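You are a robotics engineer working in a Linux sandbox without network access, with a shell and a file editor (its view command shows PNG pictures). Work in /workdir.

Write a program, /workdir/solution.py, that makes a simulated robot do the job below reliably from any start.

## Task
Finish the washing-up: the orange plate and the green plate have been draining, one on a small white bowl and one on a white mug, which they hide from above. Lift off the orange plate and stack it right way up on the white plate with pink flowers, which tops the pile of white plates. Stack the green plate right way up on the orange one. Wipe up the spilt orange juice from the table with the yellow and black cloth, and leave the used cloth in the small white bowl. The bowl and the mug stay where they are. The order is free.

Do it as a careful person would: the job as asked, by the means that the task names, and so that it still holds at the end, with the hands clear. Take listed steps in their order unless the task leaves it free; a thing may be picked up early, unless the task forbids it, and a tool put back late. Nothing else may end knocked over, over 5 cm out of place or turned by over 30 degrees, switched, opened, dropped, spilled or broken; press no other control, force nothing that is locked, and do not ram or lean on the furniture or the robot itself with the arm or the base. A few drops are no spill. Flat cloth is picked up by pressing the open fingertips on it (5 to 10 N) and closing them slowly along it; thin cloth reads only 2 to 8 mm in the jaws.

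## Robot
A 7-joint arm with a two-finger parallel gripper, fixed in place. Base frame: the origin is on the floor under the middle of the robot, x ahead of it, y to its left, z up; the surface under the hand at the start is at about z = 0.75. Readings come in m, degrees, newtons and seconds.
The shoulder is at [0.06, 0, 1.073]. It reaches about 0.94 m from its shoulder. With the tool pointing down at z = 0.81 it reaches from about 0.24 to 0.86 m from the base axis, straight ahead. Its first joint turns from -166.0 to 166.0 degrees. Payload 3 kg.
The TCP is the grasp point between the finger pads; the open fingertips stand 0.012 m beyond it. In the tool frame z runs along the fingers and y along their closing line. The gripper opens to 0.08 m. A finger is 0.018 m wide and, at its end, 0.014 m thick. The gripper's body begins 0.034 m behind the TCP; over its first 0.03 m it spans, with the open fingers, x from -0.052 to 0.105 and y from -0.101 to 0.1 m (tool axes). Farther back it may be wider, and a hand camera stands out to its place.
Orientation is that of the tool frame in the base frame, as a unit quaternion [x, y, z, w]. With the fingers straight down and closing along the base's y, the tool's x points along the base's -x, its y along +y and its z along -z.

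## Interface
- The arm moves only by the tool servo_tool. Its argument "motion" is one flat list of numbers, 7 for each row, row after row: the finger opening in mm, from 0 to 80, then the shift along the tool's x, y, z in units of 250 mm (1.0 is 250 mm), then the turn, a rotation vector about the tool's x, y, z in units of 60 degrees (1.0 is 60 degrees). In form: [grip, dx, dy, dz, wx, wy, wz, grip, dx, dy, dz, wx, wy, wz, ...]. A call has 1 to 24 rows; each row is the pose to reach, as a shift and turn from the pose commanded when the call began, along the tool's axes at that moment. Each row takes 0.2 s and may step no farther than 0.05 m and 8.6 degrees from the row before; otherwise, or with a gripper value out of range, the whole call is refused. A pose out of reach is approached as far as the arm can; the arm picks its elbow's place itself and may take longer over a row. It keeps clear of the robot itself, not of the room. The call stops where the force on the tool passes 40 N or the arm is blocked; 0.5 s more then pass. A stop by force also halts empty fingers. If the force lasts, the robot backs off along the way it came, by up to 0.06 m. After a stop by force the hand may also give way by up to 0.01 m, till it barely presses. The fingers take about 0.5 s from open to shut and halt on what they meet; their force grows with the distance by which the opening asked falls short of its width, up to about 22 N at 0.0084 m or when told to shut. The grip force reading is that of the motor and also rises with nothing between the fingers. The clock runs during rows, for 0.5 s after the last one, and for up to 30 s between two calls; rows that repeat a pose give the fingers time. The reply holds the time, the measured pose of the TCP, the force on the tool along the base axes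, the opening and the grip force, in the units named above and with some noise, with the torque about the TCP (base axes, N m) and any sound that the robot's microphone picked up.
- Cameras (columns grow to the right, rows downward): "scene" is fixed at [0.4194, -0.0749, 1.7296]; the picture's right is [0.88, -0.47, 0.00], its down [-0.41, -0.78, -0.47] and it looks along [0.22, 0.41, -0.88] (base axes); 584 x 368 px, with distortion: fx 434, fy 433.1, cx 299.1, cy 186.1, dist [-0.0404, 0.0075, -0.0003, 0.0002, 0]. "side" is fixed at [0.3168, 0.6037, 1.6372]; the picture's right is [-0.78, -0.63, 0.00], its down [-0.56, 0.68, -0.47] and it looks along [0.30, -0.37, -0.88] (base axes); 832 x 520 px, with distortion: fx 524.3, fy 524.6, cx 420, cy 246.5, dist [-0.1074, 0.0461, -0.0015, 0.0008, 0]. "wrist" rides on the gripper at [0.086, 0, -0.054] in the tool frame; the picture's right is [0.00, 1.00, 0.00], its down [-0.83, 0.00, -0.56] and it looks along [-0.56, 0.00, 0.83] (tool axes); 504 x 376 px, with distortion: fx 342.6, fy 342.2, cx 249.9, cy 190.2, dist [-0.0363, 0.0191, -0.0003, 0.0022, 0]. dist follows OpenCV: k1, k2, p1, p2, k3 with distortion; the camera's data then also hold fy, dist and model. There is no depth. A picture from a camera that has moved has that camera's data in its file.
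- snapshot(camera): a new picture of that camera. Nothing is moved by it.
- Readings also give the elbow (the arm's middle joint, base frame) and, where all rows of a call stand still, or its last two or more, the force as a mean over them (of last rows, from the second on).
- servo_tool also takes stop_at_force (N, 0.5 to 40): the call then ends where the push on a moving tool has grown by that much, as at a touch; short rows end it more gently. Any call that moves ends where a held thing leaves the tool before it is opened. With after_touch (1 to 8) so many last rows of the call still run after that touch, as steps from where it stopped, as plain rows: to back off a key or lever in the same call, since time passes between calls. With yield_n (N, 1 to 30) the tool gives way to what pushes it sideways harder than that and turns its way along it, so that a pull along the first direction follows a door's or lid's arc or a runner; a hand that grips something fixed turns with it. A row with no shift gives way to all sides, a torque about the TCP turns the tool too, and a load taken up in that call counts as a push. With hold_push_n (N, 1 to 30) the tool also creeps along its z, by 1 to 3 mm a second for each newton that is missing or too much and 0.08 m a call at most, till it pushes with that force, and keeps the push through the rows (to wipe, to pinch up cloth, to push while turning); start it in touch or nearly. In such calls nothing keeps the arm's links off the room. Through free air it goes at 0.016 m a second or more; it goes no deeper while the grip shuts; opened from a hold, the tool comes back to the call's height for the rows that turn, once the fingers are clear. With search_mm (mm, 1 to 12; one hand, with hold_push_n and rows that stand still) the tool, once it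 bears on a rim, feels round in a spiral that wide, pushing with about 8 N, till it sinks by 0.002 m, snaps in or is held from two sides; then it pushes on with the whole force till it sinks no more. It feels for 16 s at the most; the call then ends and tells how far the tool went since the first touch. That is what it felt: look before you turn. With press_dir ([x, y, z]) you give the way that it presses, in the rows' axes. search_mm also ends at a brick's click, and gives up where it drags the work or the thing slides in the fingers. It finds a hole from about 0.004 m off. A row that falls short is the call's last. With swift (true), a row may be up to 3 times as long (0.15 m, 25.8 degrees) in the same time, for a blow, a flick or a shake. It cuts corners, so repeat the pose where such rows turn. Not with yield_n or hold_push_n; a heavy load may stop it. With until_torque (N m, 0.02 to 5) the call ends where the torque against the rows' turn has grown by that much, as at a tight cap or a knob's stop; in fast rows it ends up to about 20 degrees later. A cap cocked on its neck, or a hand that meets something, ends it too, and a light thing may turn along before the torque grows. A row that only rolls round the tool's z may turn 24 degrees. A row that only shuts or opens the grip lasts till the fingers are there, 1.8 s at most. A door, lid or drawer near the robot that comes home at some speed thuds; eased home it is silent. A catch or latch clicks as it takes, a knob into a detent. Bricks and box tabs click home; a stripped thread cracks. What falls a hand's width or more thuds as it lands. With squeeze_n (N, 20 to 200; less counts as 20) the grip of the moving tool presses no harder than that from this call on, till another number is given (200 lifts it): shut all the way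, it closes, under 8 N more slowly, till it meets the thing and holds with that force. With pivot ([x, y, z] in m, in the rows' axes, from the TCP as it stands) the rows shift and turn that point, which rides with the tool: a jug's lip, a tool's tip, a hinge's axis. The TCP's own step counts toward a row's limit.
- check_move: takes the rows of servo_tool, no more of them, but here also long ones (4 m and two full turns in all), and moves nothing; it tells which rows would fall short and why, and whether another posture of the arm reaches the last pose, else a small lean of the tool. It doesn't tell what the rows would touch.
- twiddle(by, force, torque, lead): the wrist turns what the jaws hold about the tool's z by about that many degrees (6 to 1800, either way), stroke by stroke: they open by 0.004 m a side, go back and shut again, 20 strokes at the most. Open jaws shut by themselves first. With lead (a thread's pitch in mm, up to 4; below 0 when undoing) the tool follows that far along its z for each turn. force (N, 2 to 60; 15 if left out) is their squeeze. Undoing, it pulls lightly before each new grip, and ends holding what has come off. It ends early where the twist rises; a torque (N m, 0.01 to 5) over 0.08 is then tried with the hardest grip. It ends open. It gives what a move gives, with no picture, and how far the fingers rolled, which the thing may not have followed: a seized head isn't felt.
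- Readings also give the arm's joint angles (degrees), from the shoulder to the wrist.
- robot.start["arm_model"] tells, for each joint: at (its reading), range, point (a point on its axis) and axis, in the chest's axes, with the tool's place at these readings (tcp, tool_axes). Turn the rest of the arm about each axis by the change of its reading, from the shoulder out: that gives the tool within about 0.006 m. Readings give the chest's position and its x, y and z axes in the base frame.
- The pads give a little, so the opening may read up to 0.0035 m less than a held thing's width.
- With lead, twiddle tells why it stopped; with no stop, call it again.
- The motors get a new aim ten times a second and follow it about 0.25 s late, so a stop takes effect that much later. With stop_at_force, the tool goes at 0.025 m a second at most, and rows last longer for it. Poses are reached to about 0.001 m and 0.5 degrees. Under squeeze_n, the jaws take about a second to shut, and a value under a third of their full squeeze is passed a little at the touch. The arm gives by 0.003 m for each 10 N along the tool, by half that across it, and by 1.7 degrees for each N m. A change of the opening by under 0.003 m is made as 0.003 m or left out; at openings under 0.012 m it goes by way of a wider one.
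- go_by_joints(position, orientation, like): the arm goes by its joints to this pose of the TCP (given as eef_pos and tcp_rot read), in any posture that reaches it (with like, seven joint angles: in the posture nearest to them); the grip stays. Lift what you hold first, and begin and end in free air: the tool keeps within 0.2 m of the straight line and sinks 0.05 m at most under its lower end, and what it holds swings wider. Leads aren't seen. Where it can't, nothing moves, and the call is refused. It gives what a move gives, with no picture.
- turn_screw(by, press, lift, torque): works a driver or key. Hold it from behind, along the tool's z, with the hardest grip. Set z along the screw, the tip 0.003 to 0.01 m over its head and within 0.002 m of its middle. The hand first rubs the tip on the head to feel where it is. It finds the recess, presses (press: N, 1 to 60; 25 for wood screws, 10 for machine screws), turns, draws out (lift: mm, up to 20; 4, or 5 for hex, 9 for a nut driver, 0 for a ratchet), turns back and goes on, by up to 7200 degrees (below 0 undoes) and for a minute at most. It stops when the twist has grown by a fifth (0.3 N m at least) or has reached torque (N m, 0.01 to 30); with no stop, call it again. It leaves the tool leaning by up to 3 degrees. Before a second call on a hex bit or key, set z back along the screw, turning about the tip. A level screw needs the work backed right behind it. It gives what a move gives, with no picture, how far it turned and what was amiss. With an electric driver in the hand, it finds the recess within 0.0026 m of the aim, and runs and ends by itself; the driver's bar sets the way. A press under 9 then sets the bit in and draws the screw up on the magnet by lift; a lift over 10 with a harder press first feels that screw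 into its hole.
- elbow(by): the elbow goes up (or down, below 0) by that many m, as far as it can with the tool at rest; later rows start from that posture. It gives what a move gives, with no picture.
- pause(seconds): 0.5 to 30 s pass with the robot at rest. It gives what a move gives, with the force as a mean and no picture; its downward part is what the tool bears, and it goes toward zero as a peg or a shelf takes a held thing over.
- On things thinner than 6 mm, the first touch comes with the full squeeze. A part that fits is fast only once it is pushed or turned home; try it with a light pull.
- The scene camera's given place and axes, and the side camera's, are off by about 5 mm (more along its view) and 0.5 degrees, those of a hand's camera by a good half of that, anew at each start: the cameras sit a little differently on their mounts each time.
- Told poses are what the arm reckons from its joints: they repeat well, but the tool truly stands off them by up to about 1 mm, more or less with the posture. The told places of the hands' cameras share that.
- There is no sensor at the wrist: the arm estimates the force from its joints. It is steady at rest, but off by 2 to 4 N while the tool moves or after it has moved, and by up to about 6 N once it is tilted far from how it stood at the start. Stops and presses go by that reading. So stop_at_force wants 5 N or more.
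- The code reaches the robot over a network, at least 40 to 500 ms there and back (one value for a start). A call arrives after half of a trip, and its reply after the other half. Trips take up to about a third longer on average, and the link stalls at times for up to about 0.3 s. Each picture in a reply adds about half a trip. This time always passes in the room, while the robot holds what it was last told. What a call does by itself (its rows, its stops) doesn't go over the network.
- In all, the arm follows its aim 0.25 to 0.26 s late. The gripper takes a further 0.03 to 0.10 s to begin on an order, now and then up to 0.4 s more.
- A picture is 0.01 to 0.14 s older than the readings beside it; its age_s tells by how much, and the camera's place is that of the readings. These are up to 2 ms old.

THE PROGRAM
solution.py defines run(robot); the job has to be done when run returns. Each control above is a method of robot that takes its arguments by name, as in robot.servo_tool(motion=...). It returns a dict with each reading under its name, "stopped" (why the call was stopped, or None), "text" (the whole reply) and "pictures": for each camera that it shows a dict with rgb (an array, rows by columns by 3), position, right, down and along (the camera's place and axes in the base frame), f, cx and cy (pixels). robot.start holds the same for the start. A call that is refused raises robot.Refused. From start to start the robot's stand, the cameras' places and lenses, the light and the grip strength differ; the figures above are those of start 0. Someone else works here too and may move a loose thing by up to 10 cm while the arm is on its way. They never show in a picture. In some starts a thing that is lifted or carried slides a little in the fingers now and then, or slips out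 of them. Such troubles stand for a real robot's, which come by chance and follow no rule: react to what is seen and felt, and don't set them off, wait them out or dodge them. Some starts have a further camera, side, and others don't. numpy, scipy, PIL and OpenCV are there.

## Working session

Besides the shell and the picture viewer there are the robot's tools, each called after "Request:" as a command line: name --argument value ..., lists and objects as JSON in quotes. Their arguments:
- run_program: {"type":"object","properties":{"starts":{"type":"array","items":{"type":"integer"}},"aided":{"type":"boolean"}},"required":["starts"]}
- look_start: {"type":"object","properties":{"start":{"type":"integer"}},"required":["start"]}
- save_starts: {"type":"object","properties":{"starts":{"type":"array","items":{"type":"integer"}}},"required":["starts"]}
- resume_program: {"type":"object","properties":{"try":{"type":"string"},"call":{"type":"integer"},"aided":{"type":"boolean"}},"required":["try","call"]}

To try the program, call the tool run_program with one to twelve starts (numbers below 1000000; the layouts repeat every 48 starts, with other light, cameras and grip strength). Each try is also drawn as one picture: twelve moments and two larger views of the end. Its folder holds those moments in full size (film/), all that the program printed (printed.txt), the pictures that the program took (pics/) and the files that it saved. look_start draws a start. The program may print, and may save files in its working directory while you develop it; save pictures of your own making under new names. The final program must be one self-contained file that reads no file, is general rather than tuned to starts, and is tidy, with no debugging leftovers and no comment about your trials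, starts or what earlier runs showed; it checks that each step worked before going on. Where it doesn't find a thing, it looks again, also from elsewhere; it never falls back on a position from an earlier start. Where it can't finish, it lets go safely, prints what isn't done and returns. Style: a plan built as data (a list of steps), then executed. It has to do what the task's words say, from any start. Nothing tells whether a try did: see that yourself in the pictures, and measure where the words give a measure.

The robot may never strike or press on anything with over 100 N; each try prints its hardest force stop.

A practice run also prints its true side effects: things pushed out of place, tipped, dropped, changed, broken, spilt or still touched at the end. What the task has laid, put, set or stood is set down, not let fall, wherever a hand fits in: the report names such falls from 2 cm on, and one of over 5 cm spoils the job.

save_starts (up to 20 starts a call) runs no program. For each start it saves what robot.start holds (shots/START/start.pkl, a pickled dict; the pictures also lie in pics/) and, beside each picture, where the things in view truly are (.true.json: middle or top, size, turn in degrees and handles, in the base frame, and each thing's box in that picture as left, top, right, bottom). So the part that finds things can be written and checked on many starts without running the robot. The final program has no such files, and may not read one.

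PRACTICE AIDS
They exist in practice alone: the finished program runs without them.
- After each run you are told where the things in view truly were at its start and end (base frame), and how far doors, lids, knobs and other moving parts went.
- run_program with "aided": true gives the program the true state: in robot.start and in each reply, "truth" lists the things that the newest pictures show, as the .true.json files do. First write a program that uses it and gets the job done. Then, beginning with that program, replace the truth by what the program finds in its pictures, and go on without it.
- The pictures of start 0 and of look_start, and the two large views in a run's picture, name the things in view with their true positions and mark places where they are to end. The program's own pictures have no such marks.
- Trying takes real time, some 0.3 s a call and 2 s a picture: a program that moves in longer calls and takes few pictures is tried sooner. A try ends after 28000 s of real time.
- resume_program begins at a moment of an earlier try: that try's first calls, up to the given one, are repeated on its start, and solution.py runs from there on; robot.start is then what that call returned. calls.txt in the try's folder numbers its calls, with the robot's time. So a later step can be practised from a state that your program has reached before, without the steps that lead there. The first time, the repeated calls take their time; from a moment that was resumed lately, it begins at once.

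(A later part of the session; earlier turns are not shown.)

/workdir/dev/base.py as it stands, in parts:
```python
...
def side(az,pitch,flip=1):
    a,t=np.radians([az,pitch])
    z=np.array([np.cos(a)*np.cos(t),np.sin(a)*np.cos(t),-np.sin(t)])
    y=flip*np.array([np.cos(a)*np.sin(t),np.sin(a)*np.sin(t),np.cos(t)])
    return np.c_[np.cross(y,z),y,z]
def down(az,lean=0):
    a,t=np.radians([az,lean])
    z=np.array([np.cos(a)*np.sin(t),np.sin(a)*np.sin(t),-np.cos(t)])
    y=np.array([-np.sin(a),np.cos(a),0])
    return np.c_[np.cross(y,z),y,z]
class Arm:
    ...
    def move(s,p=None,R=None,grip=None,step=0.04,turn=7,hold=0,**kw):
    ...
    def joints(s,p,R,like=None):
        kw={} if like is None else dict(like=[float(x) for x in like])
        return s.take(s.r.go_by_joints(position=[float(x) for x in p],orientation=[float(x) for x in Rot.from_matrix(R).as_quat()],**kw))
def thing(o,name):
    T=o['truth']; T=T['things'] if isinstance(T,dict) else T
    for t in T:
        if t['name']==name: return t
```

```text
truly, at the end (base frame, m): plastic plate middle [0.884, 0.215, 0.813], turned -34.0 degrees; flowered plate middle [0.883, 0.215, 0.802], turned -88.0 degrees; ribbed plate middle [0.873, 0.222, 0.822], turned -44.0 degrees; microfibre cloth middle [0.715, 0.464, 0.768], its own corners [[0.606, 0.496, 0.755], [0.715, 0.46, 0.753], [0.763, 0.423, 0.753], [0.717, 0.46, 0.791]], 31% lying open; cereal bowl middle [0.58, 0.16, 0.784], turned -90.0 degrees; lettered plate middle [0.884, 0.214, 0.794], turned -89.0 degrees; large soup plate middle [0.881, 0.221, 0.787], turned -90.0 degrees; large soup plate middle [0.884, 0.224, 0.777], turned 40.0 degrees; large soup plate middle [0.884, 0.223, 0.769], turned -80.0 degrees; hanging loop middle [0.754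, 0.396, 0.753]; enamel mug middle [0.39, 0.285, 0.79], turned -90.0 degrees; tumbler middle [0.61, -0.075, 0.796], turned -90.0 degrees
over 3.5 gap 0.08 0.0 F [0.4, -1.3, 0.2] ([0.58, 0.16, 0.819], 0, array([  0., -77., 205.])) 
pre 5.0 gap 0.0352 0.0 F [-0.3, -1.6, -0.2] ([0.58, 0.16, 0.819], 0, array([ -1.,  37., 142.])) 
at 6.5 gap 0.0352 0.0 F [-1.0, -0.6, 0.8] ([0.58, 0.16, 0.819], 0, array([-0., 36., 92.])) 
shut 8.0 gap 0.0056 30.9 F [-0.8, -2.1, 4.2] ([0.58, 0.161, 0.819], 1, array([ 0., 34., 93.])) 
up 9.4 gap 0.003 31.0 F [1.0, -0.2, -1.1] ([0.579, 0.159, 0.873], 3, array([-0., 17., 98.])) 
over pile 12.5 gap 0.003 30.7 F [-0.3, -1.8, -1.8] ([0.886, 0.213, 0.871], 6, array([ 0., 17., 98.])) 
down 15.2 gap 0.003 31.5 F [-0.5, -1.6, 0.7] ([0.886, 0.211, 0.825], 6, array([ 1., 17., 97.])) 
open 16.5 gap 0.03 0.2 F [-2.0, -2.3, -0.8] ([0.886, 0.212, 0.821], 7, array([ 1.,  2., 98.])) 
steep 18.4 gap 0.03 0.3 F [-1.1, 0.3, -0.5] ([0.888, 0.21, 0.824], 9, array([-0., 55., 80.])) 
out 20.2 gap 0.03 0.1 F [0.0, -2.7, 0.6] ([0.884, 0.213, 0.814], 2, array([  0.,  68., 102.])) 
away 21.9 gap 0.03 0.1 F [0.3, 0.2, -0.8] ([0.884, 0.213, 0.814], 2, array([ -0.,  18., 211.])) 
over 24.4 gap 0.03 0.0 F [-1.1, -1.2, -0.2] ([0.39, 0.3, 0.847], 0, array([  0., -77., 194.])) 
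pre 25.9 gap 0.035 0.0 F [-1.6, -1.2, -0.8] ([0.39, 0.3, 0.847], 0, array([ -0.,  35., 128.])) 
at 27.3 gap 0.035 0.1 F [0.1, -1.1, 1.9] ([0.39, 0.3, 0.847], 0, array([ 0., 36., 78.])) 
shut 28.8 gap 0.0024 31.6 F [0.6, -2.3, 4.1] ([0.39, 0.301, 0.847], 0, array([ 0., 34., 79.])) 
up 30.3 gap 0.0024 30.2 F [-0.2, -2.0, -2.3] ([0.39, 0.3, 0.901], 2, array([ 0., 33., 79.])) 
over pile 34.2 gap 0.0024 31.6 F [-2.3, -1.7, -0.7] ([0.886, 0.214, 0.882], 4, array([ 0., 33., 79.])) 
down 36.8 gap 0.0024 31.0 F [-1.6, -1.9, -1.5] ([0.887, 0.212, 0.834], 4, array([ 1., 34., 79.])) 
open 38.1 gap 0.0304 0.7 F [-0.3, -0.9, -0.9] ([0.888, 0.212, 0.827], 5, array([ 1., 18., 83.])) 
steep 39.6 gap 0.0304 0.6 F [-1.2, -1.2, -1.9] ([0.887, 0.213, 0.829], 8, array([ 1., 46., 69.])) 
out 41.5 gap 0.0304 0.1 F [-0.2, -1.1, -0.4] ([0.872, 0.222, 0.822], 4, array([ 0., 52., 82.])) 
away 43.1 gap 0.0304 0.1 F [0.4, -1.6, 0.5] ([0.873, 0.222, 0.822], 4, array([  2.,  -1., 191.]))

start 8: the program ran to its end; ended at 45 s after 22 calls; force stops 0; side effects: none; picture: runs/006_start8/film.png
truly, at the start (base frame, m): plastic plate middle [0.58, 0.21, 0.819], turned -90.0 degrees; flowered plate middle [0.886, 0.261, 0.802], turned -90.0 degrees; ribbed plate middle [0.39, 0.35, 0.847], turned -90.0 degrees; microfibre cloth middle [0.715, 0.513, 0.768], its own corners [[0.607, 0.546, 0.755], [0.715, 0.51, 0.753], [0.763, 0.473, 0.753], [0.717, 0.51, 0.791]], 31% lying open; tumbler middle [0.61, -0.025, 0.796], turned -90.0 degrees; enamel mug middle [0.39, 0.335, 0.79], turned -90.0 degrees; tumbler middle [0.622, -0.118, 0.796], turned -90.0 degrees; lettered plate middle [0.885, 0.261, 0.794], turned -90.0 degrees; large soup plate middle [0.88, 0.27, 0.787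], turned -90.0 degrees
truly, at the end (base frame, m): plastic plate middle [0.884, 0.264, 0.813], turned -34.0 degrees; flowered plate middle [0.884, 0.264, 0.802], turned -88.0 degrees; ribbed plate middle [0.882, 0.266, 0.82], turned -45.0 degrees; microfibre cloth middle [0.715, 0.513, 0.768], its own corners [[0.607, 0.546, 0.755], [0.715, 0.51, 0.753], [0.763, 0.473, 0.753], [0.717, 0.51, 0.791]], 31% lying open; cereal bowl middle [0.58, 0.21, 0.784], turned -90.0 degrees; lettered plate middle [0.885, 0.263, 0.794], turned -89.0 degrees; large soup plate middle [0.881, 0.271, 0.787], turned -90.0 degrees; large soup plate middle [0.884, 0.274, 0.777], turned 40.0 degrees; large soup plate middle [0.884, 0.273, 0.769], turned -80.0 degrees; hanging loop middle [0.754, 0.445, 0.753]; enamel mug middle [0.39, 0.335, 0.79], turned -90.0 degrees; tumbler middle [0.61, -0.025, 0.796], turned -90.0 degrees
over 4.5 gap 0.08 0.2 F [-1.5, -0.3, 2.1] ([0.58, 0.21, 0.819], 0, array([ -0., -77., 205.])) 
pre 6.0 gap 0.0354 0.0 F [1.1, 0.9, 0.9] ([0.58, 0.21, 0.819], 0, array([  0.,  36., 142.])) 
at 7.5 gap 0.0354 0.1 F [-2.0, 2.9, -0.1] ([0.58, 0.21, 0.819], 0, array([ 0., 38., 92.])) 
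shut 9.0 gap 0.0059 27.9 F [-1.0, 0.0, 3.6] ([0.58, 0.21, 0.819], 0, array([ 0., 35., 93.])) 
up 10.5 gap 0.003 28.0 F [0.5, -1.0, -1.4] ([0.58, 0.211, 0.872], 3, array([ 0., 17., 98.])) 
over pile 13.8 gap 0.003 27.7 F [1.0, 1.8, 1.5] ([0.885, 0.26, 0.873], 6, array([-0., 16., 97.])) 
down 16.5 gap 0.003 27.8 F [-0.9, -1.1, -1.8] ([0.887, 0.261, 0.824], 6, array([ 1., 17., 97.])) 
open 17.8 gap 0.0301 0.4 F [-2.0, 0.2, 0.0] ([0.886, 0.261, 0.821], 7, array([-0.,  3., 98.])) 
steep 19.7 gap 0.03 0.0 F [1.0, 1.2, -0.7] ([0.888, 0.26, 0.825], 9, array([-1., 54., 79.])) 
out 21.6 gap 0.03 0.1 F [0.5, 0.5, 0.8] ([0.884, 0.262, 0.814], 3, array([ -1.,  68., 103.])) 
away 23.3 gap 0.03 0.1 F [0.6, 0.6, 1.2] ([0.884, 0.262, 0.814], 3, array([ -2.,  15., 212.])) 
over 25.6 gap 0.03 0.1 F [2.0, -0.3, 1.6] ([0.39, 0.35, 0.847], 0, array([  1., -78., 194.])) 
pre 27.1 gap 0.035 0.0 F [0.2, 1.9, 1.1] ([0.39, 0.35, 0.847], 0, array([ -1.,  36., 129.])) 
at 28.6 gap 0.035 0.0 F [0.6, 2.2, -1.4] ([0.39, 0.35, 0.847], 0, array([-0., 36., 79.])) 
shut 30.1 gap 0.0024 28.4 F [0.1, -1.1, 1.8] ([0.391, 0.351, 0.847], 0, array([ 1., 34., 79.])) 
up 31.6 gap 0.0024 28.1 F [-1.6, -0.9, -2.0] ([0.391, 0.351, 0.902], 2, array([ 2., 34., 79.])) 
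over pile 35.6 gap 0.0024 28.5 F [-0.3, 1.1, -1.3] ([0.886, 0.263, 0.883], 4, array([ 0., 33., 79.])) 
down 38.3 gap 0.0024 27.4 F [-0.2, -0.5, -1.0] ([0.886, 0.262, 0.832], 4, array([ 0., 33., 79.])) 
open 39.6 gap 0.0306 0.3 F [-2.5, 2.5, -1.2] ([0.886, 0.263, 0.826], 6, array([ 2., 17., 83.])) 
steep 41.1 gap 0.0305 0.3 F [-1.7, 2.9, -0.2] ([0.887, 0.262, 0.828], 7, array([ 1., 47., 69.])) 
out 43.0 gap 0.0304 0.1 F [-0.2, 0.0, 1.3] ([0.882, 0.266, 0.82], 2, array([ 2., 61., 89.])) 
away 44.7 gap 0.0304 0.0 F [1.0, 0.7, 0.3] ([0.882, 0.266, 0.82], 2, array([  1.,  10., 198.]))

start 9: the program ran to its end; ended at 49 s after 22 calls; force stops 0; side effects: none; picture: runs/006_start9/film.png
truly, at the start (base frame, m): plastic plate middle [0.58, 0.11, 0.819], turned -90.0 degrees; flowered plate middle [0.886, 0.161, 0.802], turned -90.0 degrees; ribbed plate middle [0.39, 0.25, 0.847], turned -90.0 degrees; microfibre cloth middle [0.715, 0.413, 0.768], its own corners [[0.606, 0.446, 0.755], [0.715, 0.41, 0.753], [0.763, 0.373, 0.753], [0.717, 0.41, 0.791]], 31% lying open; cereal bowl middle [0.58, 0.11, 0.784], turned -90.0 degrees; enamel mug middle [0.39, 0.235, 0.79], turned -90.0 degrees
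truly, at the end (base frame, m): plastic plate middle [0.883, 0.165, 0.813], turned -34.0 degrees; flowered plate middle [0.883, 0.165, 0.802], turned -88.0 degrees; ribbed plate middle [0.875, 0.17, 0.821], turned -45.0 degrees; microfibre cloth middle [0.715, 0.413, 0.768], its own corners [[0.606, 0.446, 0.755], [0.715, 0.41, 0.753], [0.763, 0.373, 0.753], [0.717, 0.41, 0.791]], 31% lying open; cereal bowl middle [0.58, 0.11, 0.784], turned -90.0 degrees; lettered plate middle [0.884, 0.164, 0.794], turned -89.0 degrees; large soup plate middle [0.881, 0.171, 0.787], turned -90.0 degrees; large soup plate middle [0.884, 0.174, 0.777], turned 40.0 degrees; large soup plate middle [0.884, 0.173, 0.769], turned -80.0 degrees; hanging loop middle [0.754, 0.345, 0.753]; enamel mug middle [0.39, 0.235, 0.79], turned -90.0 degrees; tumbler middle [0.61, -0.125, 0.796], turned -90.0 degrees
over 4.9 gap 0.08 0.1 F [1.0, 2.5, 1.5] ([0.58, 0.11, 0.819], 0, array([ -0., -77., 205.])) 
pre 6.6 gap 0.0353 0.0 F [1.1, 2.2, 0.8] ([0.58, 0.11, 0.819], 0, array([ -0.,  38., 142.])) 
at 8.3 gap 0.0353 0.1 F [0.9, 1.9, 0.9] ([0.58, 0.11, 0.819], 0, array([ 0., 37., 92.])) 
shut 9.9 gap 0.0056 32.6 F [0.7, 1.9, 5.0] ([0.58, 0.111, 0.819], 1, array([ 0., 33., 93.])) 
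up 11.6 gap 0.0028 33.1 F [1.5, 3.6, 0.2] ([0.58, 0.11, 0.873], 3, array([ 0., 16., 98.])) 
over pile 14.7 gap 0.0028 33.1 F [-1.0, 3.5, -0.8] ([0.885, 0.16, 0.872], 6, array([ 0., 16., 97.])) 
down 17.5 gap 0.0028 33.1 F [-0.4, 3.5, -0.6] ([0.887, 0.161, 0.823], 6, array([-0., 16., 97.])) 
open 19.0 gap 0.0301 0.5 F [-1.1, 3.5, -0.1] ([0.886, 0.162, 0.82], 7, array([ 1.,  2., 97.])) 
steep 21.1 gap 0.0301 0.2 F [-0.8, 1.8, 0.4] ([0.888, 0.161, 0.824], 9, array([-0., 52., 79.])) 
out 23.2 gap 0.0298 0.0 F [0.5, 0.5, 1.2] ([0.884, 0.163, 0.814], 3, array([ -0.,  68., 101.])) 
away 25.2 gap 0.0298 0.0 F [0.3, 0.9, 1.4] ([0.884, 0.163, 0.814], 3, array([ -0.,  16., 211.])) 
over 27.8 gap 0.0298 0.1 F [1.0, 3.5, 0.2] ([0.39, 0.25, 0.847], 0, array([ -0., -76., 194.])) 
pre 29.5 gap 0.035 0.0 F [0.9, 2.9, 0.8] ([0.39, 0.25, 0.847], 0, array([  1.,  35., 128.])) 
at 31.1 gap 0.035 0.0 F [0.7, 1.8, 1.9] ([0.39, 0.25, 0.847], 0, array([-0., 36., 79.])) 
shut 32.8 gap 0.0025 32.7 F [0.6, 2.0, 4.9] ([0.39, 0.251, 0.847], 0, array([-0., 34., 79.])) 
up 34.5 gap 0.0025 33.2 F [0.1, 1.6, -0.1] ([0.39, 0.25, 0.901], 2, array([ 0., 33., 80.])) 
over pile 38.9 gap 0.0025 32.6 F [-0.4, 2.9, 0.0] ([0.886, 0.162, 0.88], 4, array([ 0., 32., 80.])) 
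down 41.8 gap 0.0025 32.9 F [-0.1, 2.5, 0.2] ([0.886, 0.162, 0.832], 4, array([ 0., 33., 80.])) 
open 43.4 gap 0.0304 0.5 F [-1.1, 2.9, 0.1] ([0.886, 0.162, 0.827], 5, array([ 0., 18., 82.])) 
steep 45.1 gap 0.0304 0.4 F [-0.4, 1.8, 0.2] ([0.885, 0.163, 0.828], 8, array([ 0., 45., 69.])) 
out 47.1 gap 0.0304 0.0 F [0.3, 1.6, 0.7] ([0.875, 0.17, 0.821], 3, array([ 0., 54., 85.])) 
away 49.0 gap 0.0304 0.0 F [-0.8, 1.2, 0.7] ([0.875, 0.17, 0.821], 3, array([ -0.,   2., 194.]))

start 10: the program ran to its end; ended at 47 s after 22 calls; force stops 0; side effects: none; picture: runs/006_start10/film.png
truly, at the start (base frame, m): plastic plate middle [0.58, 0.16, 0.819], turned -90.0 degrees; flowered plate middle [0.886, 0.211, 0.802], turned -90.0 degrees; ribbed plate middle [0.39, 0.3, 0.847], turned -90.0 degrees; microfibre cloth middle [0.715, 0.463, 0.768], its own corners [[0.607, 0.496, 0.755], [0.715, 0.46, 0.753], [0.763, 0.423, 0.753], [0.717, 0.46, 0.791]], 31% lying open; cereal bowl middle [0.58, 0.16, 0.784], turned -90.0 degrees; enamel mug middle [0.39, 0.285, 0.79], turned -90.0 degrees
truly, at the end (base frame, m): plastic plate middle [0.865, 0.23, 0.816], turned -33.0 degrees; flowered plate middle [0.87, 0.223, 0.802], turned -91.0 degrees; ribbed plate middle [0.866, 0.224, 0.822], turned -46.0 degrees; microfibre cloth middle [0.715, 0.463, 0.768], its own corners [[0.607, 0.496, 0.755], [0.715, 0.46, 0.753], [0.763, 0.423, 0.753], [0.717, 0.46, 0.791]], 31% lying open; cereal bowl middle [0.58, 0.16, 0.784], turned -90.0 degrees; lettered plate middle [0.871, 0.223, 0.794], turned -90.0 degrees; large soup plate middle [0.881, 0.221, 0.787], turned -90.0 degrees; large soup plate middle [0.884, 0.224, 0.777], turned 40.0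 degrees; large soup plate middle [0.884, 0.223, 0.769], turned -80.0 degrees; hanging loop middle [0.754, 0.395, 0.753]; enamel mug middle [0.39, 0.285, 0.79], turned -90.0 degrees; tumbler middle [0.61, -0.075, 0.796], turned -90.0 degrees
over 5.4 gap 0.08 0.1 F [-0.2, 0.2, 1.0] ([0.58, 0.16, 0.819], 0, array([  0., -77., 205.])) 
pre 7.0 gap 0.0353 0.1 F [-0.1, 0.9, 1.9] ([0.58, 0.16, 0.819], 0, array([ -1.,  37., 143.])) 
at 8.5 gap 0.0353 0.0 F [0.7, -0.6, 1.4] ([0.58, 0.16, 0.819], 0, array([ 0., 38., 92.])) 
shut 10.1 gap 0.0059 28.9 F [1.4, -1.5, 8.0] ([0.58, 0.16, 0.819], 0, array([ 1., 33., 92.])) 
up 11.6 gap 0.0029 28.4 F [-1.3, -0.8, 0.2] ([0.581, 0.163, 0.871], 3, array([ 1., 15., 97.])) 
over pile 14.7 gap 0.0029 28.7 F [0.1, -0.1, 1.1] ([0.886, 0.21, 0.872], 6, array([ 1., 15., 97.])) 
down 17.5 gap 0.0029 29.3 F [-1.1, 0.2, 2.1] ([0.886, 0.211, 0.822], 7, array([ 1., 15., 96.])) 
open 18.9 gap 0.03 0.2 F [-0.9, 2.2, 1.4] ([0.885, 0.213, 0.82], 7, array([ 2.,  1., 96.])) 
steep 20.8 gap 0.03 0.2 F [-2.2, -0.7, -1.5] ([0.888, 0.212, 0.824], 9, array([ 2., 51., 78.])) 
out 22.7 gap 0.03 0.0 F [-0.7, 0.8, 1.2] ([0.876, 0.219, 0.817], 6, array([ 2., 60., 93.])) 
away 24.6 gap 0.03 0.0 F [0.9, 0.7, 0.7] ([0.876, 0.219, 0.817], 6, array([  1.,   8., 203.])) 
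over 27.0 gap 0.03 0.0 F [1.1, -1.4, 0.2] ([0.39, 0.3, 0.847], 0, array([ -1., -77., 194.])) 
pre 28.7 gap 0.0351 0.1 F [-1.7, -0.3, 1.5] ([0.39, 0.3, 0.847], 0, array([  1.,  36., 128.])) 
at 30.4 gap 0.0351 0.0 F [-1.1, 0.6, 0.4] ([0.39, 0.3, 0.847], 0, array([-0., 35., 79.])) 
shut 31.9 gap 0.0023 28.7 F [-1.1, -0.7, 4.9] ([0.39, 0.301, 0.847], 0, array([-0., 33., 79.])) 
up 33.5 gap 0.0023 28.7 F [0.9, -1.1, 0.0] ([0.39, 0.3, 0.899], 3, array([-0., 32., 80.])) 
over pile 37.5 gap 0.0023 29.0 F [0.2, -1.2, 2.0] ([0.886, 0.213, 0.884], 4, array([ 1., 31., 79.])) 
down 40.4 gap 0.0023 29.2 F [-1.0, 0.4, 1.8] ([0.886, 0.212, 0.832], 4, array([ 0., 31., 79.])) 
open 41.7 gap 0.03 0.1 F [0.9, 0.4, 3.9] ([0.885, 0.213, 0.832], 2, array([-0., 20., 78.])) 
steep 43.3 gap 0.0304 0.0 F [0.1, 1.5, 1.7] ([0.883, 0.213, 0.829], 8, array([-1., 44., 66.])) 
out 45.2 gap 0.03 0.1 F [1.8, -0.6, 1.5] ([0.866, 0.225, 0.829], 4, array([-0., 50., 72.])) 
away 47.1 gap 0.0304 0.1 F [0.4, -2.3, -0.3] ([0.866, 0.224, 0.822], 4, array([ -1.,  -5., 187.]))

start 11: the program ran to its end; ended at 46 s after 22 calls; force stops 0; side effects: none; picture: runs/006_start11/film.png
truly, at the start (base frame, m): plastic plate middle [0.58, 0.16, 0.819], turned -90.0 degrees; flowered plate middle [0.886, 0.211, 0.802], turned -90.0 degrees; ribbed plate middle [0.39, 0.3, 0.847], turned -90.0 degrees; microfibre cloth middle [0.715, 0.463, 0.768], its own corners [[0.607, 0.496, 0.755], [0.715, 0.46, 0.753], [0.763, 0.423, 0.753], [0.717, 0.46, 0.791]], 31% lying open; enamel mug middle [0.39, 0.285, 0.79], turned -90.0 degrees
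truly, at the end (base frame, m): plastic plate middle [0.884, 0.215, 0.813], turned -34.0 degrees; flowered plate middle [0.884, 0.215, 0.802], turned -88.0 degrees; ribbed plate middle [0.88, 0.216, 0.82], turned -45.0 degrees; microfibre cloth middle [0.715, 0.463, 0.768], its own corners [[0.607, 0.496, 0.755], [0.715, 0.46, 0.753], [0.763, 0.423, 0.753], [0.717, 0.46, 0.791]], 31% lying open; cereal bowl middle [0.58, 0.16, 0.784], turned -90.0 degrees; lettered plate middle [0.884, 0.214, 0.794], turned -89.0 degrees; large soup plate middle [0.881, 0.221, 0.787], turned -90.0 degrees; large soup plate middle [0.884, 0.224, 0.777], turned 40.0 degrees; large soup plate middle [0.884, 0.223, 0.769], turned -80.0 degrees; hanging loop middle [0.754, 0.395, 0.753]; enamel mug middle [0.39, 0.285, 0.79], turned -90.0 degrees; tumbler middle [0.61, -0.075, 0.796], turned -90.0 degrees
over 4.8 gap 0.0799 0.2 F [-0.2, 0.8, -1.8] ([0.58, 0.16, 0.819], 0, array([  0., -77., 206.])) 
pre 6.3 gap 0.0348 0.1 F [-0.1, 0.5, -0.3] ([0.58, 0.16, 0.819], 0, array([ -1.,  37., 142.])) 
at 7.8 gap 0.0348 0.0 F [-0.1, 0.6, -1.2] ([0.58, 0.16, 0.819], 0, array([ 1., 37., 92.])) 
shut 9.4 gap 0.0056 39.6 F [-0.2, 2.2, 3.3] ([0.58, 0.161, 0.819], 1, array([ 1., 32., 93.])) 
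up 10.9 gap 0.003 39.0 F [0.3, -0.2, -2.8] ([0.581, 0.16, 0.872], 3, array([ 1., 17., 97.])) 
over pile 14.0 gap 0.003 39.2 F [0.3, 2.3, -1.0] ([0.886, 0.212, 0.87], 6, array([ 1., 16., 98.])) 
down 16.6 gap 0.003 38.6 F [0.6, 2.4, -0.2] ([0.887, 0.211, 0.823], 6, array([ 1., 16., 98.])) 
open 17.9 gap 0.03 0.6 F [1.0, 3.1, -1.6] ([0.886, 0.212, 0.82], 7, array([ 1.,  2., 98.])) 
steep 19.9 gap 0.03 0.3 F [0.8, 1.1, -1.5] ([0.888, 0.21, 0.825], 9, array([ 1., 53., 80.])) 
out 21.8 gap 0.03 0.1 F [2.0, 0.1, -1.4] ([0.884, 0.213, 0.814], 3, array([  1.,  67., 102.])) 
away 23.5 gap 0.03 0.0 F [1.1, 0.0, -0.8] ([0.884, 0.213, 0.814], 3, array([  2.,  15., 211.])) 
over 26.1 gap 0.03 0.0 F [2.2, 0.5, -2.4] ([0.39, 0.3, 0.847], 0, array([  0., -76., 194.])) 
pre 27.6 gap 0.0348 0.0 F [0.7, 0.6, 0.0] ([0.39, 0.3, 0.847], 0, array([ -1.,  36., 128.])) 
at 29.1 gap 0.0348 0.1 F [1.5, 1.6, -0.7] ([0.39, 0.3, 0.847], 0, array([ 0., 35., 79.])) 
shut 30.7 gap 0.0022 39.3 F [2.0, 0.6, 1.9] ([0.39, 0.301, 0.847], 0, array([ 0., 34., 79.])) 
up 32.2 gap 0.0022 39.1 F [0.2, 0.2, -3.0] ([0.39, 0.301, 0.902], 2, array([ 0., 34., 78.])) 
over pile 36.1 gap 0.0022 38.9 F [-0.1, 1.9, -1.6] ([0.886, 0.213, 0.883], 4, array([ 1., 32., 79.])) 
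down 38.9 gap 0.0022 38.8 F [-0.1, 1.8, -0.9] ([0.887, 0.211, 0.833], 4, array([ 1., 33., 79.])) 
open 40.2 gap 0.0303 0.1 F [0.0, 2.2, -1.7] ([0.886, 0.213, 0.827], 6, array([ 1., 17., 81.])) 
steep 41.7 gap 0.0303 0.2 F [0.1, 1.8, -1.5] ([0.887, 0.212, 0.829], 8, array([ 1., 46., 68.])) 
out 43.6 gap 0.0303 0.1 F [2.1, 0.3, -1.2] ([0.88, 0.216, 0.82], 2, array([ 1., 59., 88.])) 
away 45.5 gap 0.0303 0.2 F [0.5, 0.1, -2.3] ([0.88, 0.216, 0.82], 2, array([ -0.,   7., 198.]))

start 12: the program ran to its end; ended at 42 s after 22 calls; force stops 0; side effects: none; picture: runs/006_start12/film.png
truly, at the start (base frame, m): plastic plate middle [0.58, 0.21, 0.819], turned -90.0 degrees; flowered plate middle [0.886, 0.261, 0.802], turned -90.0 degrees; ribbed plate middle [0.39, 0.35, 0.847], turned -90.0 degrees; microfibre cloth middle [0.715, 0.513, 0.768], its own corners [[0.607, 0.546, 0.755], [0.715, 0.51, 0.753], [0.763, 0.473, 0.753], [0.717, 0.51, 0.791]], 31% lying open; cereal bowl middle [0.58, 0.21, 0.784], turned -90.0 degrees; tumbler middle [0.622, -0.118, 0.796], turned -90.0 degrees; tumbler middle [0.61, -0.025, 0.796], turned -90.0 degrees; spoon middle [0.548, -0.34, 0.759], turned 93.0 degrees; spoon middle [0.592, -0.34, 0.759], turned 88.0 degrees; fork middle [0.636, -0.34, 0.761], turned 92.0 degrees; dish rack middle [0.845, -0.245, 0.815], turned -90.0 degrees
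truly, at the end (base frame, m): plastic plate middle [0.884, 0.263, 0.813], turned -35.0 degrees; flowered plate middle [0.885, 0.263, 0.802], turned -90.0 degrees; ribbed plate middle [0.88, 0.267, 0.82], turned -45.0 degrees; microfibre cloth middle [0.715, 0.513, 0.768], its own corners [[0.607, 0.546, 0.755], [0.715, 0.51, 0.753], [0.763, 0.473, 0.753], [0.717, 0.51, 0.791]], 31% lying open; cereal bowl middle [0.58, 0.21, 0.784], turned -90.0 degrees; lettered plate middle [0.885, 0.262, 0.794], turned -90.0 degrees; large soup plate middle [0.881, 0.271, 0.787], turned -90.0 degrees; large soup plate middle [0.884, 0.274, 0.777], turned 40.0 degrees; large soup plate middle [0.884, 0.273, 0.769], turned -80.0 degrees; hanging loop middle [0.754, 0.445, 0.753]; enamel mug middle [0.39, 0.335, 0.79], turned -90.0 degrees; tumbler middle [0.61, -0.025, 0.796], turned -90.0 degrees
over 3.7 gap 0.08 0.0 F [1.2, -1.0, 0.0] ([0.58, 0.21, 0.819], 0, array([  0., -76., 205.])) 
pre 5.1 gap 0.0348 0.1 F [1.4, -0.2, 0.5] ([0.58, 0.21, 0.819], 0, array([ -1.,  36., 142.])) 
at 6.5 gap 0.0348 0.0 F [0.8, 1.3, -0.1] ([0.58, 0.21, 0.819], 0, array([ 1., 37., 92.])) 
shut 7.9 gap 0.0052 43.9 F [1.9, 1.4, 6.4] ([0.58, 0.211, 0.819], 1, array([ 0., 32., 93.])) 
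up 9.4 gap 0.0029 43.8 F [1.9, 0.4, -2.0] ([0.58, 0.21, 0.871], 3, array([ 0., 17., 97.])) 
over pile 12.4 gap 0.0029 43.4 F [-0.3, 0.3, -0.8] ([0.885, 0.262, 0.874], 6, array([-0., 17., 96.])) 
down 14.9 gap 0.0029 44.3 F [0.2, 1.1, 0.0] ([0.887, 0.261, 0.823], 6, array([ 1., 16., 97.])) 
open 16.1 gap 0.0299 0.0 F [-0.3, 0.9, -0.6] ([0.886, 0.261, 0.821], 7, array([ 0.,  3., 97.])) 
steep 17.9 gap 0.0299 0.9 F [-0.5, 0.7, -1.2] ([0.888, 0.26, 0.825], 9, array([-0., 53., 78.])) 
out 19.7 gap 0.0299 0.0 F [2.1, 0.2, -0.1] ([0.884, 0.262, 0.814], 3, array([ -1.,  68., 101.])) 
away 21.3 gap 0.0299 0.1 F [0.8, 0.8, -1.2] ([0.884, 0.262, 0.814], 3, array([  1.,  17., 211.])) 
over 23.7 gap 0.0299 0.0 F [1.6, 0.8, -0.1] ([0.39, 0.35, 0.847], 0, array([  1., -77., 194.])) 
pre 25.1 gap 0.0348 0.0 F [1.1, 1.4, 1.8] ([0.39, 0.35, 0.847], 0, array([ -0.,  35., 128.])) 
at 26.5 gap 0.0348 0.0 F [1.8, 2.5, -0.1] ([0.39, 0.35, 0.847], 0, array([ 0., 36., 79.])) 
shut 27.9 gap 0.0023 44.5 F [0.7, 1.6, 3.4] ([0.39, 0.351, 0.847], 0, array([-0., 34., 79.])) 
up 29.3 gap 0.0023 43.7 F [1.0, 1.8, -1.1] ([0.39, 0.35, 0.902], 2, array([-0., 34., 79.])) 
over pile 33.1 gap 0.0023 44.2 F [-0.5, 0.3, -0.6] ([0.886, 0.263, 0.881], 4, array([ 0., 33., 79.])) 
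down 35.7 gap 0.0023 43.4 F [0.1, -0.5, -1.0] ([0.886, 0.263, 0.833], 4, array([ 0., 33., 79.])) 
open 37.0 gap 0.0304 0.4 F [-1.0, 2.3, -0.9] ([0.887, 0.262, 0.826], 6, array([-0., 17., 84.])) 
steep 38.3 gap 0.0304 0.6 F [0.5, 0.1, 0.4] ([0.886, 0.263, 0.828], 8, array([ 0., 45., 70.])) 
out 40.1 gap 0.0304 0.1 F [1.6, -0.1, 0.6] ([0.88, 0.267, 0.82], 3, array([-0., 58., 90.])) 
away 41.9 gap 0.0304 0.0 F [0.9, -0.3, -0.5] ([0.88, 0.267, 0.82], 3, array([  1.,   5., 198.]))
```

```bash
cd /workdir
cat dev/base.py > solution.py; cat >> solution.py <<'E'
import pickle
def run(robot):
    a=Arm(robot); log=open('log.txt','w'); data=[]
    cams=list(robot.start['pictures'])
    data.append(dict(tag='start',pics=robot.start['pictures'],truth=robot.start['truth'],q=a.o['joint angles'],p=a.p,R=a.R))
    def shot(tag,cs=cams):
        pics={}
        for c in cs:
            if c in cams: o=robot.snapshot(camera=c); pics.update(o['pictures'])
        data.append(dict(tag=tag,pics=pics,truth=o['truth'],q=a.o['joint angles'],p=a.p,R=a.R))
    def tr(tag,name):
        t=thing(a.o,name);f=thing(a.o,'flowered plate')
        print(tag,a.o['t'],'gap',a.o['finger_gap'],'F',a.o['contact_force'],t and (t['centre'],t['tilt'],np.round(1000*a.R.T@(np.array(t['centre'])-a.p))),f and f['centre'], (a.o['stopped'] or '')[:30],file=log,flush=True)
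        return t
    def view(c,dist=0.36):
        az=np.degrees(np.arctan2(c[1],c[0]-0.06)); R=down(az)
        p=np.array(c)-R@np.array([-0.56,0,0.83])*dist-R@np.array([0.086,0,-0.054])-R[:,0]*0.03
        return p,R,[az,10,0,110,0,60,0]
    y0=thing(a.o,'plastic plate')['centre'][1]
    a.joints(*view([0.64,y0+0.3,0.76],0.42)); shot('cloth')
    a.joints(*view([0.886,y0+0.05,0.82])); shot('pile')
    for name,r,slope,pitch,az,like,ze,pp in (('plastic plate',0.1105,16.5,29,-90,[33,45,5,95,-47,89,-120],0.850,24),('ribbed plate',0.098,29,30,-80,[55,33,8,110,-36,90,-110],0.857,37)):
        t=thing(a.o,name); c=np.array(t['centre']); top=t['foot_top_z'][1]
        a.joints(*view([c[0],c[1],top])); shot('view '+name,['wrist','scene'])
        depth=0.012
        u=np.array([np.cos(np.radians(az)),np.sin(np.radians(az)),0])
        R=side(az,pitch)
        g=np.r_[c[:2],top-0.002-depth*np.tan(np.radians(slope))]-u*(r-depth)
        a.joints(g-R[:,2]*0.10+[0,0,0.10],R,like)
        t=tr('over',name); shot('over '+name,['wrist'])
        a.move(g-R[:,2]*0.05,R,grip=35); tr('pre',name); shot('pre '+name,['wrist','scene'])
        a.move(g,R,step=0.015); tr('at',name)
        a.move(grip=0,hold=2); tr('shut',name)
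        a.move(g+[0,0,0.06],side(az,slope+2),step=0.015); t=tr('up',name)
        off=a.R.T@(np.array(t['centre'])-a.p)
        pile=np.array(thing(a.o,'flowered plate')['centre'])
        R2=side(-35,pp)
        goal=pile-R2@off; goal[2]=ze+0.045
        a.move(goal,R2,step=0.03,turn=5); t=tr('over pile',name); shot('held '+name)
        off=a.R.T@(np.array(t['centre'])-a.p)
        goal=pile-R2@off; goal[2]=ze-0.012*np.sin(np.radians(pp))
        a.move(goal,R2,step=0.01,stop_at_force=6); tr('down',name)
        u2=np.array([np.cos(np.radians(-35)),np.sin(np.radians(-35)),0])
        E=a.p+R2@[0,-0.0015,-0.012]
        for gp in (14,26,40):
            a.move(E-R2@[0,-gp/2000,-0.012],grip=gp)
        tr('open',name)
        for th in np.linspace(pp,70,4)[1:]:
            R3=side(-35,th); a.move(E+[0,0,0.004*(th-pp)/(70-pp)]-R3@[0,-0.02,-0.012],R3,turn=6)
        tr('steep',name)
        a.move(a.p-0.02*u2,step=0.003); tr('out',name)
        a.move(a.p-0.01*u2+[0,0,0.14],step=0.03); tr('away',name)
        a.joints(*view([0.886,y0+0.05,0.83])); shot('stacked '+name)
    a.joints(*view([0.58,y0,0.82])); shot('bowl',['wrist','scene'])
    pickle.dump(data,open('data.pkl','wb'))
E
```

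```text
(no output)
```

Request:
run_program --starts '[4,10,9,7,13,14,15,16]' --aided true

```text
start 4: the program crashed; ended at 46 s after 33 calls; force stops 0; side effects: none; picture: runs/007_start4/film.png
truly, at the start (base frame, m): plastic plate middle [0.58, 0.21, 0.819], turned -90.0 degrees; flowered plate middle [0.886, 0.261, 0.802], turned -90.0 degrees; ribbed plate middle [0.39, 0.35, 0.847], turned -90.0 degrees; microfibre cloth middle [0.715, 0.513, 0.768], its own corners [[0.607, 0.546, 0.755], [0.715, 0.51, 0.753], [0.763, 0.473, 0.753], [0.717, 0.51, 0.791]], 31% lying open; cereal bowl middle [0.58, 0.21, 0.784], turned -90.0 degrees; enamel mug middle [0.39, 0.335, 0.79], turned -90.0 degrees; tumbler middle [0.61, -0.025, 0.796], turned -90.0 degrees
truly, at the end (base frame, m): plastic plate middle [0.881, 0.265, 0.815], turned -36.0 degrees; flowered plate middle [0.886, 0.262, 0.802], turned -90.0 degrees; ribbed plate middle [0.39, 0.35, 0.847], turned -90.0 degrees; microfibre cloth middle [0.715, 0.513, 0.768], its own corners [[0.607, 0.546, 0.755], [0.715, 0.51, 0.753], [0.763, 0.473, 0.753], [0.717, 0.51, 0.791]], 31% lying open; cereal bowl middle [0.58, 0.21, 0.784], turned -90.0 degrees; lettered plate middle [0.885, 0.262, 0.794], turned -90.0 degrees; large soup plate middle [0.88, 0.27, 0.787], turned -90.0 degrees; large soup plate middle [0.884, 0.274, 0.777], turned 40.0 degrees; large soup plate middle [0.884, 0.273, 0.769], turned -80.0 degrees; hanging loop middle [0.754, 0.445, 0.753]; tumbler middle [0.61, -0.025, 0.796], turned -90.0 degrees
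Traceback (most recent call last):
  File "solution.py", line 93, in run
    a.joints(*view([0.886,y0+0.05,0.83])); shot('stacked '+name)
    ~~~~~~~~^^^^^^^^^^^^^^^^^^^^^^^^^^^^^
  File "solution.py", line 36, in joints
    return s.take(s.r.go_by_joints(position=[float(x) for x in p],orientation=[float(x) for x in Rot.from_matrix(R).as_quat()],**kw))
                  ~~~~~~~~~~~~~~~~^^^^^^^^^^^^^^^^^^^^^^^^^^^^^^^^^^^^^^^^^^^^^^^^^^^^^^^^^^^^^^^^^^^^^^^^^^^^^^^^^^^^^^^^^^^^^^^^^^
Refused: it found no way there; nothing moved

start 10: the program crashed; ended at 63 s after 47 calls; force stops 0; side effects: plate green is still touched; picture: runs/007_start10/film.png
truly, at the start (base frame, m): plastic plate middle [0.58, 0.16, 0.819], turned -90.0 degrees; flowered plate middle [0.886, 0.211, 0.802], turned -90.0 degrees; ribbed plate middle [0.39, 0.3, 0.847], turned -90.0 degrees; microfibre cloth middle [0.715, 0.463, 0.768], its own corners [[0.607, 0.496, 0.755], [0.715, 0.46, 0.753], [0.763, 0.423, 0.753], [0.717, 0.46, 0.791]], 31% lying open; cereal bowl middle [0.58, 0.16, 0.784], turned -90.0 degrees; enamel mug middle [0.39, 0.285, 0.79], turned -90.0 degrees
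truly, at the end (base frame, m): plastic plate middle [0.881, 0.214, 0.815], turned -36.0 degrees; ribbed plate middle [0.39, 0.301, 0.9], turned -90.0 degrees; microfibre cloth middle [0.715, 0.463, 0.768], its own corners [[0.607, 0.496, 0.755], [0.715, 0.46, 0.753], [0.763, 0.423, 0.753], [0.717, 0.46, 0.791]], 31% lying open; cereal bowl middle [0.58, 0.16, 0.784], turned -90.0 degrees; enamel mug middle [0.39, 0.285, 0.79], turned -90.0 degrees; hanging loop middle [0.754, 0.395, 0.753]
Traceback (most recent call last):
  File "solution.py", line 76, in run
    pile=np.array(thing(a.o,'flowered plate')['centre'])
                  ~~~~~~~~~~~~~~~~~~~~~~~~~~~^^^^^^^^^^
TypeError: 'NoneType' object is not subscriptable

start 9: the program crashed; ended at 71 s after 47 calls; force stops 0; side effects: plate green is still touched; picture: runs/007_start9/film.png
truly, at the start (base frame, m): plastic plate middle [0.58, 0.11, 0.819], turned -90.0 degrees; flowered plate middle [0.886, 0.161, 0.802], turned -90.0 degrees; ribbed plate middle [0.39, 0.25, 0.847], turned -90.0 degrees; microfibre cloth middle [0.715, 0.413, 0.768], its own corners [[0.606, 0.446, 0.755], [0.715, 0.41, 0.753], [0.763, 0.373, 0.753], [0.717, 0.41, 0.791]], 31% lying open; cereal bowl middle [0.58, 0.11, 0.784], turned -90.0 degrees; enamel mug middle [0.39, 0.235, 0.79], turned -90.0 degrees
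truly, at the end (base frame, m): plastic plate middle [0.881, 0.164, 0.815], turned -35.0 degrees; ribbed plate middle [0.391, 0.252, 0.902], turned -89.0 degrees; microfibre cloth middle [0.715, 0.413, 0.768], its own corners [[0.606, 0.446, 0.755], [0.715, 0.41, 0.753], [0.763, 0.373, 0.753], [0.717, 0.41, 0.791]], 31% lying open; cereal bowl middle [0.58, 0.11, 0.784], turned -90.0 degrees; enamel mug middle [0.39, 0.235, 0.79], turned -90.0 degrees; hanging loop middle [0.754, 0.345, 0.753]
Traceback (most recent call last):
  File "solution.py", line 76, in run
    pile=np.array(thing(a.o,'flowered plate')['centre'])
                  ~~~~~~~~~~~~~~~~~~~~~~~~~~~^^^^^^^^^^
TypeError: 'NoneType' object is not subscriptable

start 7: the program crashed; ended at 62 s after 47 calls; force stops 0; side effects: plate green is still touched; picture: runs/007_start7/film.png
truly, at the start (base frame, m): plastic plate middle [0.58, 0.16, 0.819], turned -90.0 degrees; flowered plate middle [0.886, 0.212, 0.802], turned -90.0 degrees; ribbed plate middle [0.39, 0.3, 0.847], turned -90.0 degrees; microfibre cloth middle [0.715, 0.464, 0.768], its own corners [[0.606, 0.496, 0.755], [0.715, 0.46, 0.753], [0.763, 0.423, 0.753], [0.717, 0.46, 0.791]], 31% lying open; cereal bowl middle [0.58, 0.16, 0.784], turned -90.0 degrees; tumbler middle [0.61, -0.075, 0.796], turned -90.0 degrees; tumbler middle [0.622, -0.168, 0.796], turned -90.0 degrees; spoon middle [0.548, -0.39, 0.759], turned 93.0 degrees; spoon middle [0.592, -0.39, 0.759], turned 88.0 degrees; fork middle [0.636, -0.39, 0.761], turned 92.0 degrees
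truly, at the end (base frame, m): plastic plate middle [0.883, 0.213, 0.814], turned -35.0 degrees; ribbed plate middle [0.391, 0.301, 0.902], turned -90.0 degrees; microfibre cloth middle [0.715, 0.464, 0.768], its own corners [[0.606, 0.496, 0.755], [0.715, 0.46, 0.753], [0.763, 0.423, 0.753], [0.717, 0.46, 0.791]], 31% lying open; cereal bowl middle [0.58, 0.16, 0.784], turned -90.0 degrees; enamel mug middle [0.39, 0.285, 0.79], turned -90.0 degrees; hanging loop middle [0.754, 0.396, 0.753]
Traceback (most recent call last):
  File "solution.py", line 76, in run
    pile=np.array(thing(a.o,'flowered plate')['centre'])
                  ~~~~~~~~~~~~~~~~~~~~~~~~~~~^^^^^^^^^^
TypeError: 'NoneType' object is not subscriptable

start 13: the program ran to its end; ended at 104 s after 67 calls; force stops 0; side effects: none; picture: runs/007_start13/film.png
truly, at the start (base frame, m): plastic plate middle [0.58, 0.11, 0.819], turned -90.0 degrees; flowered plate middle [0.886, 0.162, 0.802], turned -90.0 degrees; ribbed plate middle [0.39, 0.25, 0.847], turned -90.0 degrees; microfibre cloth middle [0.715, 0.414, 0.768], its own corners [[0.606, 0.446, 0.755], [0.715, 0.41, 0.753], [0.763, 0.373, 0.753], [0.717, 0.41, 0.791]], 31% lying open; cereal bowl middle [0.58, 0.11, 0.784], turned -90.0 degrees; enamel mug middle [0.39, 0.235, 0.79], turned -90.0 degrees; tumbler middle [0.61, -0.125, 0.796], turned -90.0 degrees; tumbler middle [0.622, -0.218, 0.796], turned -90.0 degrees
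truly, at the end (base frame, m): plastic plate middle [0.885, 0.164, 0.814], turned -35.0 degrees; ribbed plate middle [0.891, 0.158, 0.821], turned -44.0 degrees; microfibre cloth middle [0.715, 0.414, 0.768], its own corners [[0.606, 0.446, 0.755], [0.715, 0.41, 0.753], [0.763, 0.373, 0.753], [0.717, 0.41, 0.791]], 31% lying open; cereal bowl middle [0.58, 0.11, 0.784], turned -90.0 degrees; enamel mug middle [0.39, 0.235, 0.79], turned -90.0 degrees; tumbler middle [0.61, -0.125, 0.796], turned -90.0 degrees; tumbler middle [0.622, -0.218, 0.796], turned -90.0 degrees

start 14: the program ran to its end; ended at 99 s after 67 calls; force stops 0; side effects: none; picture: runs/007_start14/film.png
truly, at the start (base frame, m): plastic plate middle [0.58, 0.16, 0.819], turned -90.0 degrees; flowered plate middle [0.886, 0.212, 0.802], turned -90.0 degrees; ribbed plate middle [0.39, 0.3, 0.847], turned -90.0 degrees; microfibre cloth middle [0.715, 0.464, 0.768], its own corners [[0.606, 0.496, 0.755], [0.715, 0.46, 0.753], [0.763, 0.423, 0.753], [0.717, 0.46, 0.791]], 31% lying open; cereal bowl middle [0.58, 0.16, 0.784], turned -90.0 degrees; tumbler middle [0.61, -0.075, 0.796], turned -90.0 degrees; tumbler middle [0.622, -0.168, 0.796], turned -90.0 degrees; spoon middle [0.548, -0.39, 0.759], turned 93.0 degrees; spoon middle [0.592, -0.39, 0.759], turned 88.0 degrees; enamel mug middle [0.39, 0.285, 0.79], turned -90.0 degrees
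truly, at the end (base frame, m): plastic plate middle [0.884, 0.214, 0.814], turned -35.0 degrees; flowered plate middle [0.885, 0.213, 0.802], turned -90.0 degrees; ribbed plate middle [0.894, 0.207, 0.821], turned -44.0 degrees; microfibre cloth middle [0.715, 0.464, 0.768], its own corners [[0.606, 0.496, 0.755], [0.715, 0.46, 0.753], [0.763, 0.423, 0.753], [0.717, 0.46, 0.791]], 31% lying open; cereal bowl middle [0.58, 0.16, 0.784], turned -90.0 degrees; enamel mug middle [0.39, 0.285, 0.79], turned -90.0 degrees; tumbler middle [0.61, -0.075, 0.796], turned -90.0 degrees; tumbler middle [0.622, -0.168, 0.796], turned -90.0 degrees

start 15: the program crashed; ended at 60 s after 47 calls; force stops 0; side effects: plate green is still touched; picture: runs/007_start15/film.png
truly, at the start (base frame, m): plastic plate middle [0.58, 0.16, 0.819], turned -90.0 degrees; flowered plate middle [0.886, 0.211, 0.802], turned -90.0 degrees; ribbed plate middle [0.39, 0.3, 0.847], turned -90.0 degrees; microfibre cloth middle [0.715, 0.463, 0.768], its own corners [[0.607, 0.496, 0.755], [0.715, 0.46, 0.753], [0.763, 0.423, 0.753], [0.717, 0.46, 0.791]], 31% lying open; cereal bowl middle [0.58, 0.16, 0.784], turned -90.0 degrees; enamel mug middle [0.39, 0.285, 0.79], turned -90.0 degrees
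truly, at the end (base frame, m): plastic plate middle [0.884, 0.213, 0.814], turned -36.0 degrees; ribbed plate middle [0.39, 0.301, 0.903], turned -90.0 degrees; microfibre cloth middle [0.715, 0.463, 0.768], its own corners [[0.607, 0.496, 0.755], [0.715, 0.46, 0.753], [0.763, 0.423, 0.753], [0.717, 0.46, 0.791]], 31% lying open; cereal bowl middle [0.58, 0.16, 0.784], turned -90.0 degrees; enamel mug middle [0.39, 0.285, 0.79], turned -90.0 degrees; hanging loop middle [0.754, 0.395, 0.753]
Traceback (most recent call last):
  File "solution.py", line 76, in run
    pile=np.array(thing(a.o,'flowered plate')['centre'])
                  ~~~~~~~~~~~~~~~~~~~~~~~~~~~^^^^^^^^^^
TypeError: 'NoneType' object is not subscriptable

start 16: the program crashed; ended at 42 s after 33 calls; force stops 0; side effects: none; picture: runs/007_start16/film.png
truly, at the start (base frame, m): plastic plate middle [0.58, 0.21, 0.819], turned -90.0 degrees; flowered plate middle [0.886, 0.262, 0.802], turned -90.0 degrees; ribbed plate middle [0.39, 0.35, 0.847], turned -90.0 degrees; microfibre cloth middle [0.715, 0.514, 0.768], its own corners [[0.606, 0.546, 0.755], [0.715, 0.51, 0.753], [0.763, 0.473, 0.753], [0.717, 0.51, 0.791]], 31% lying open; tumbler middle [0.61, -0.025, 0.796], turned -90.0 degrees; tumbler middle [0.622, -0.118, 0.796], turned -90.0 degrees
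truly, at the end (base frame, m): plastic plate middle [0.883, 0.263, 0.814], turned -35.0 degrees; flowered plate middle [0.886, 0.262, 0.802], turned -90.0 degrees; ribbed plate middle [0.39, 0.35, 0.847], turned -90.0 degrees; microfibre cloth middle [0.715, 0.514, 0.768], its own corners [[0.606, 0.546, 0.755], [0.715, 0.51, 0.753], [0.763, 0.473, 0.753], [0.717, 0.51, 0.791]], 31% lying open; cereal bowl middle [0.58, 0.21, 0.784], turned -90.0 degrees; lettered plate middle [0.885, 0.262, 0.794], turned -90.0 degrees; large soup plate middle [0.88, 0.271, 0.787], turned -90.0 degrees; large soup plate middle [0.884, 0.274, 0.777], turned 40.0 degrees; large soup plate middle [0.884, 0.273, 0.769], turned -80.0 degrees; hanging loop middle [0.754, 0.446, 0.753]; tumbler middle [0.61, -0.025, 0.796], turned -90.0 degrees
Traceback (most recent call last):
  File "solution.py", line 93, in run
    a.joints(*view([0.886,y0+0.05,0.83])); shot('stacked '+name)
    ~~~~~~~~^^^^^^^^^^^^^^^^^^^^^^^^^^^^^
  File "solution.py", line 36, in joints
    return s.take(s.r.go_by_joints(position=[float(x) for x in p],orientation=[float(x) for x in Rot.from_matrix(R).as_quat()],**kw))
                  ~~~~~~~~~~~~~~~~^^^^^^^^^^^^^^^^^^^^^^^^^^^^^^^^^^^^^^^^^^^^^^^^^^^^^^^^^^^^^^^^^^^^^^^^^^^^^^^^^^^^^^^^^^^^^^^^^^
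Refused: it found no way there; nothing moved
```

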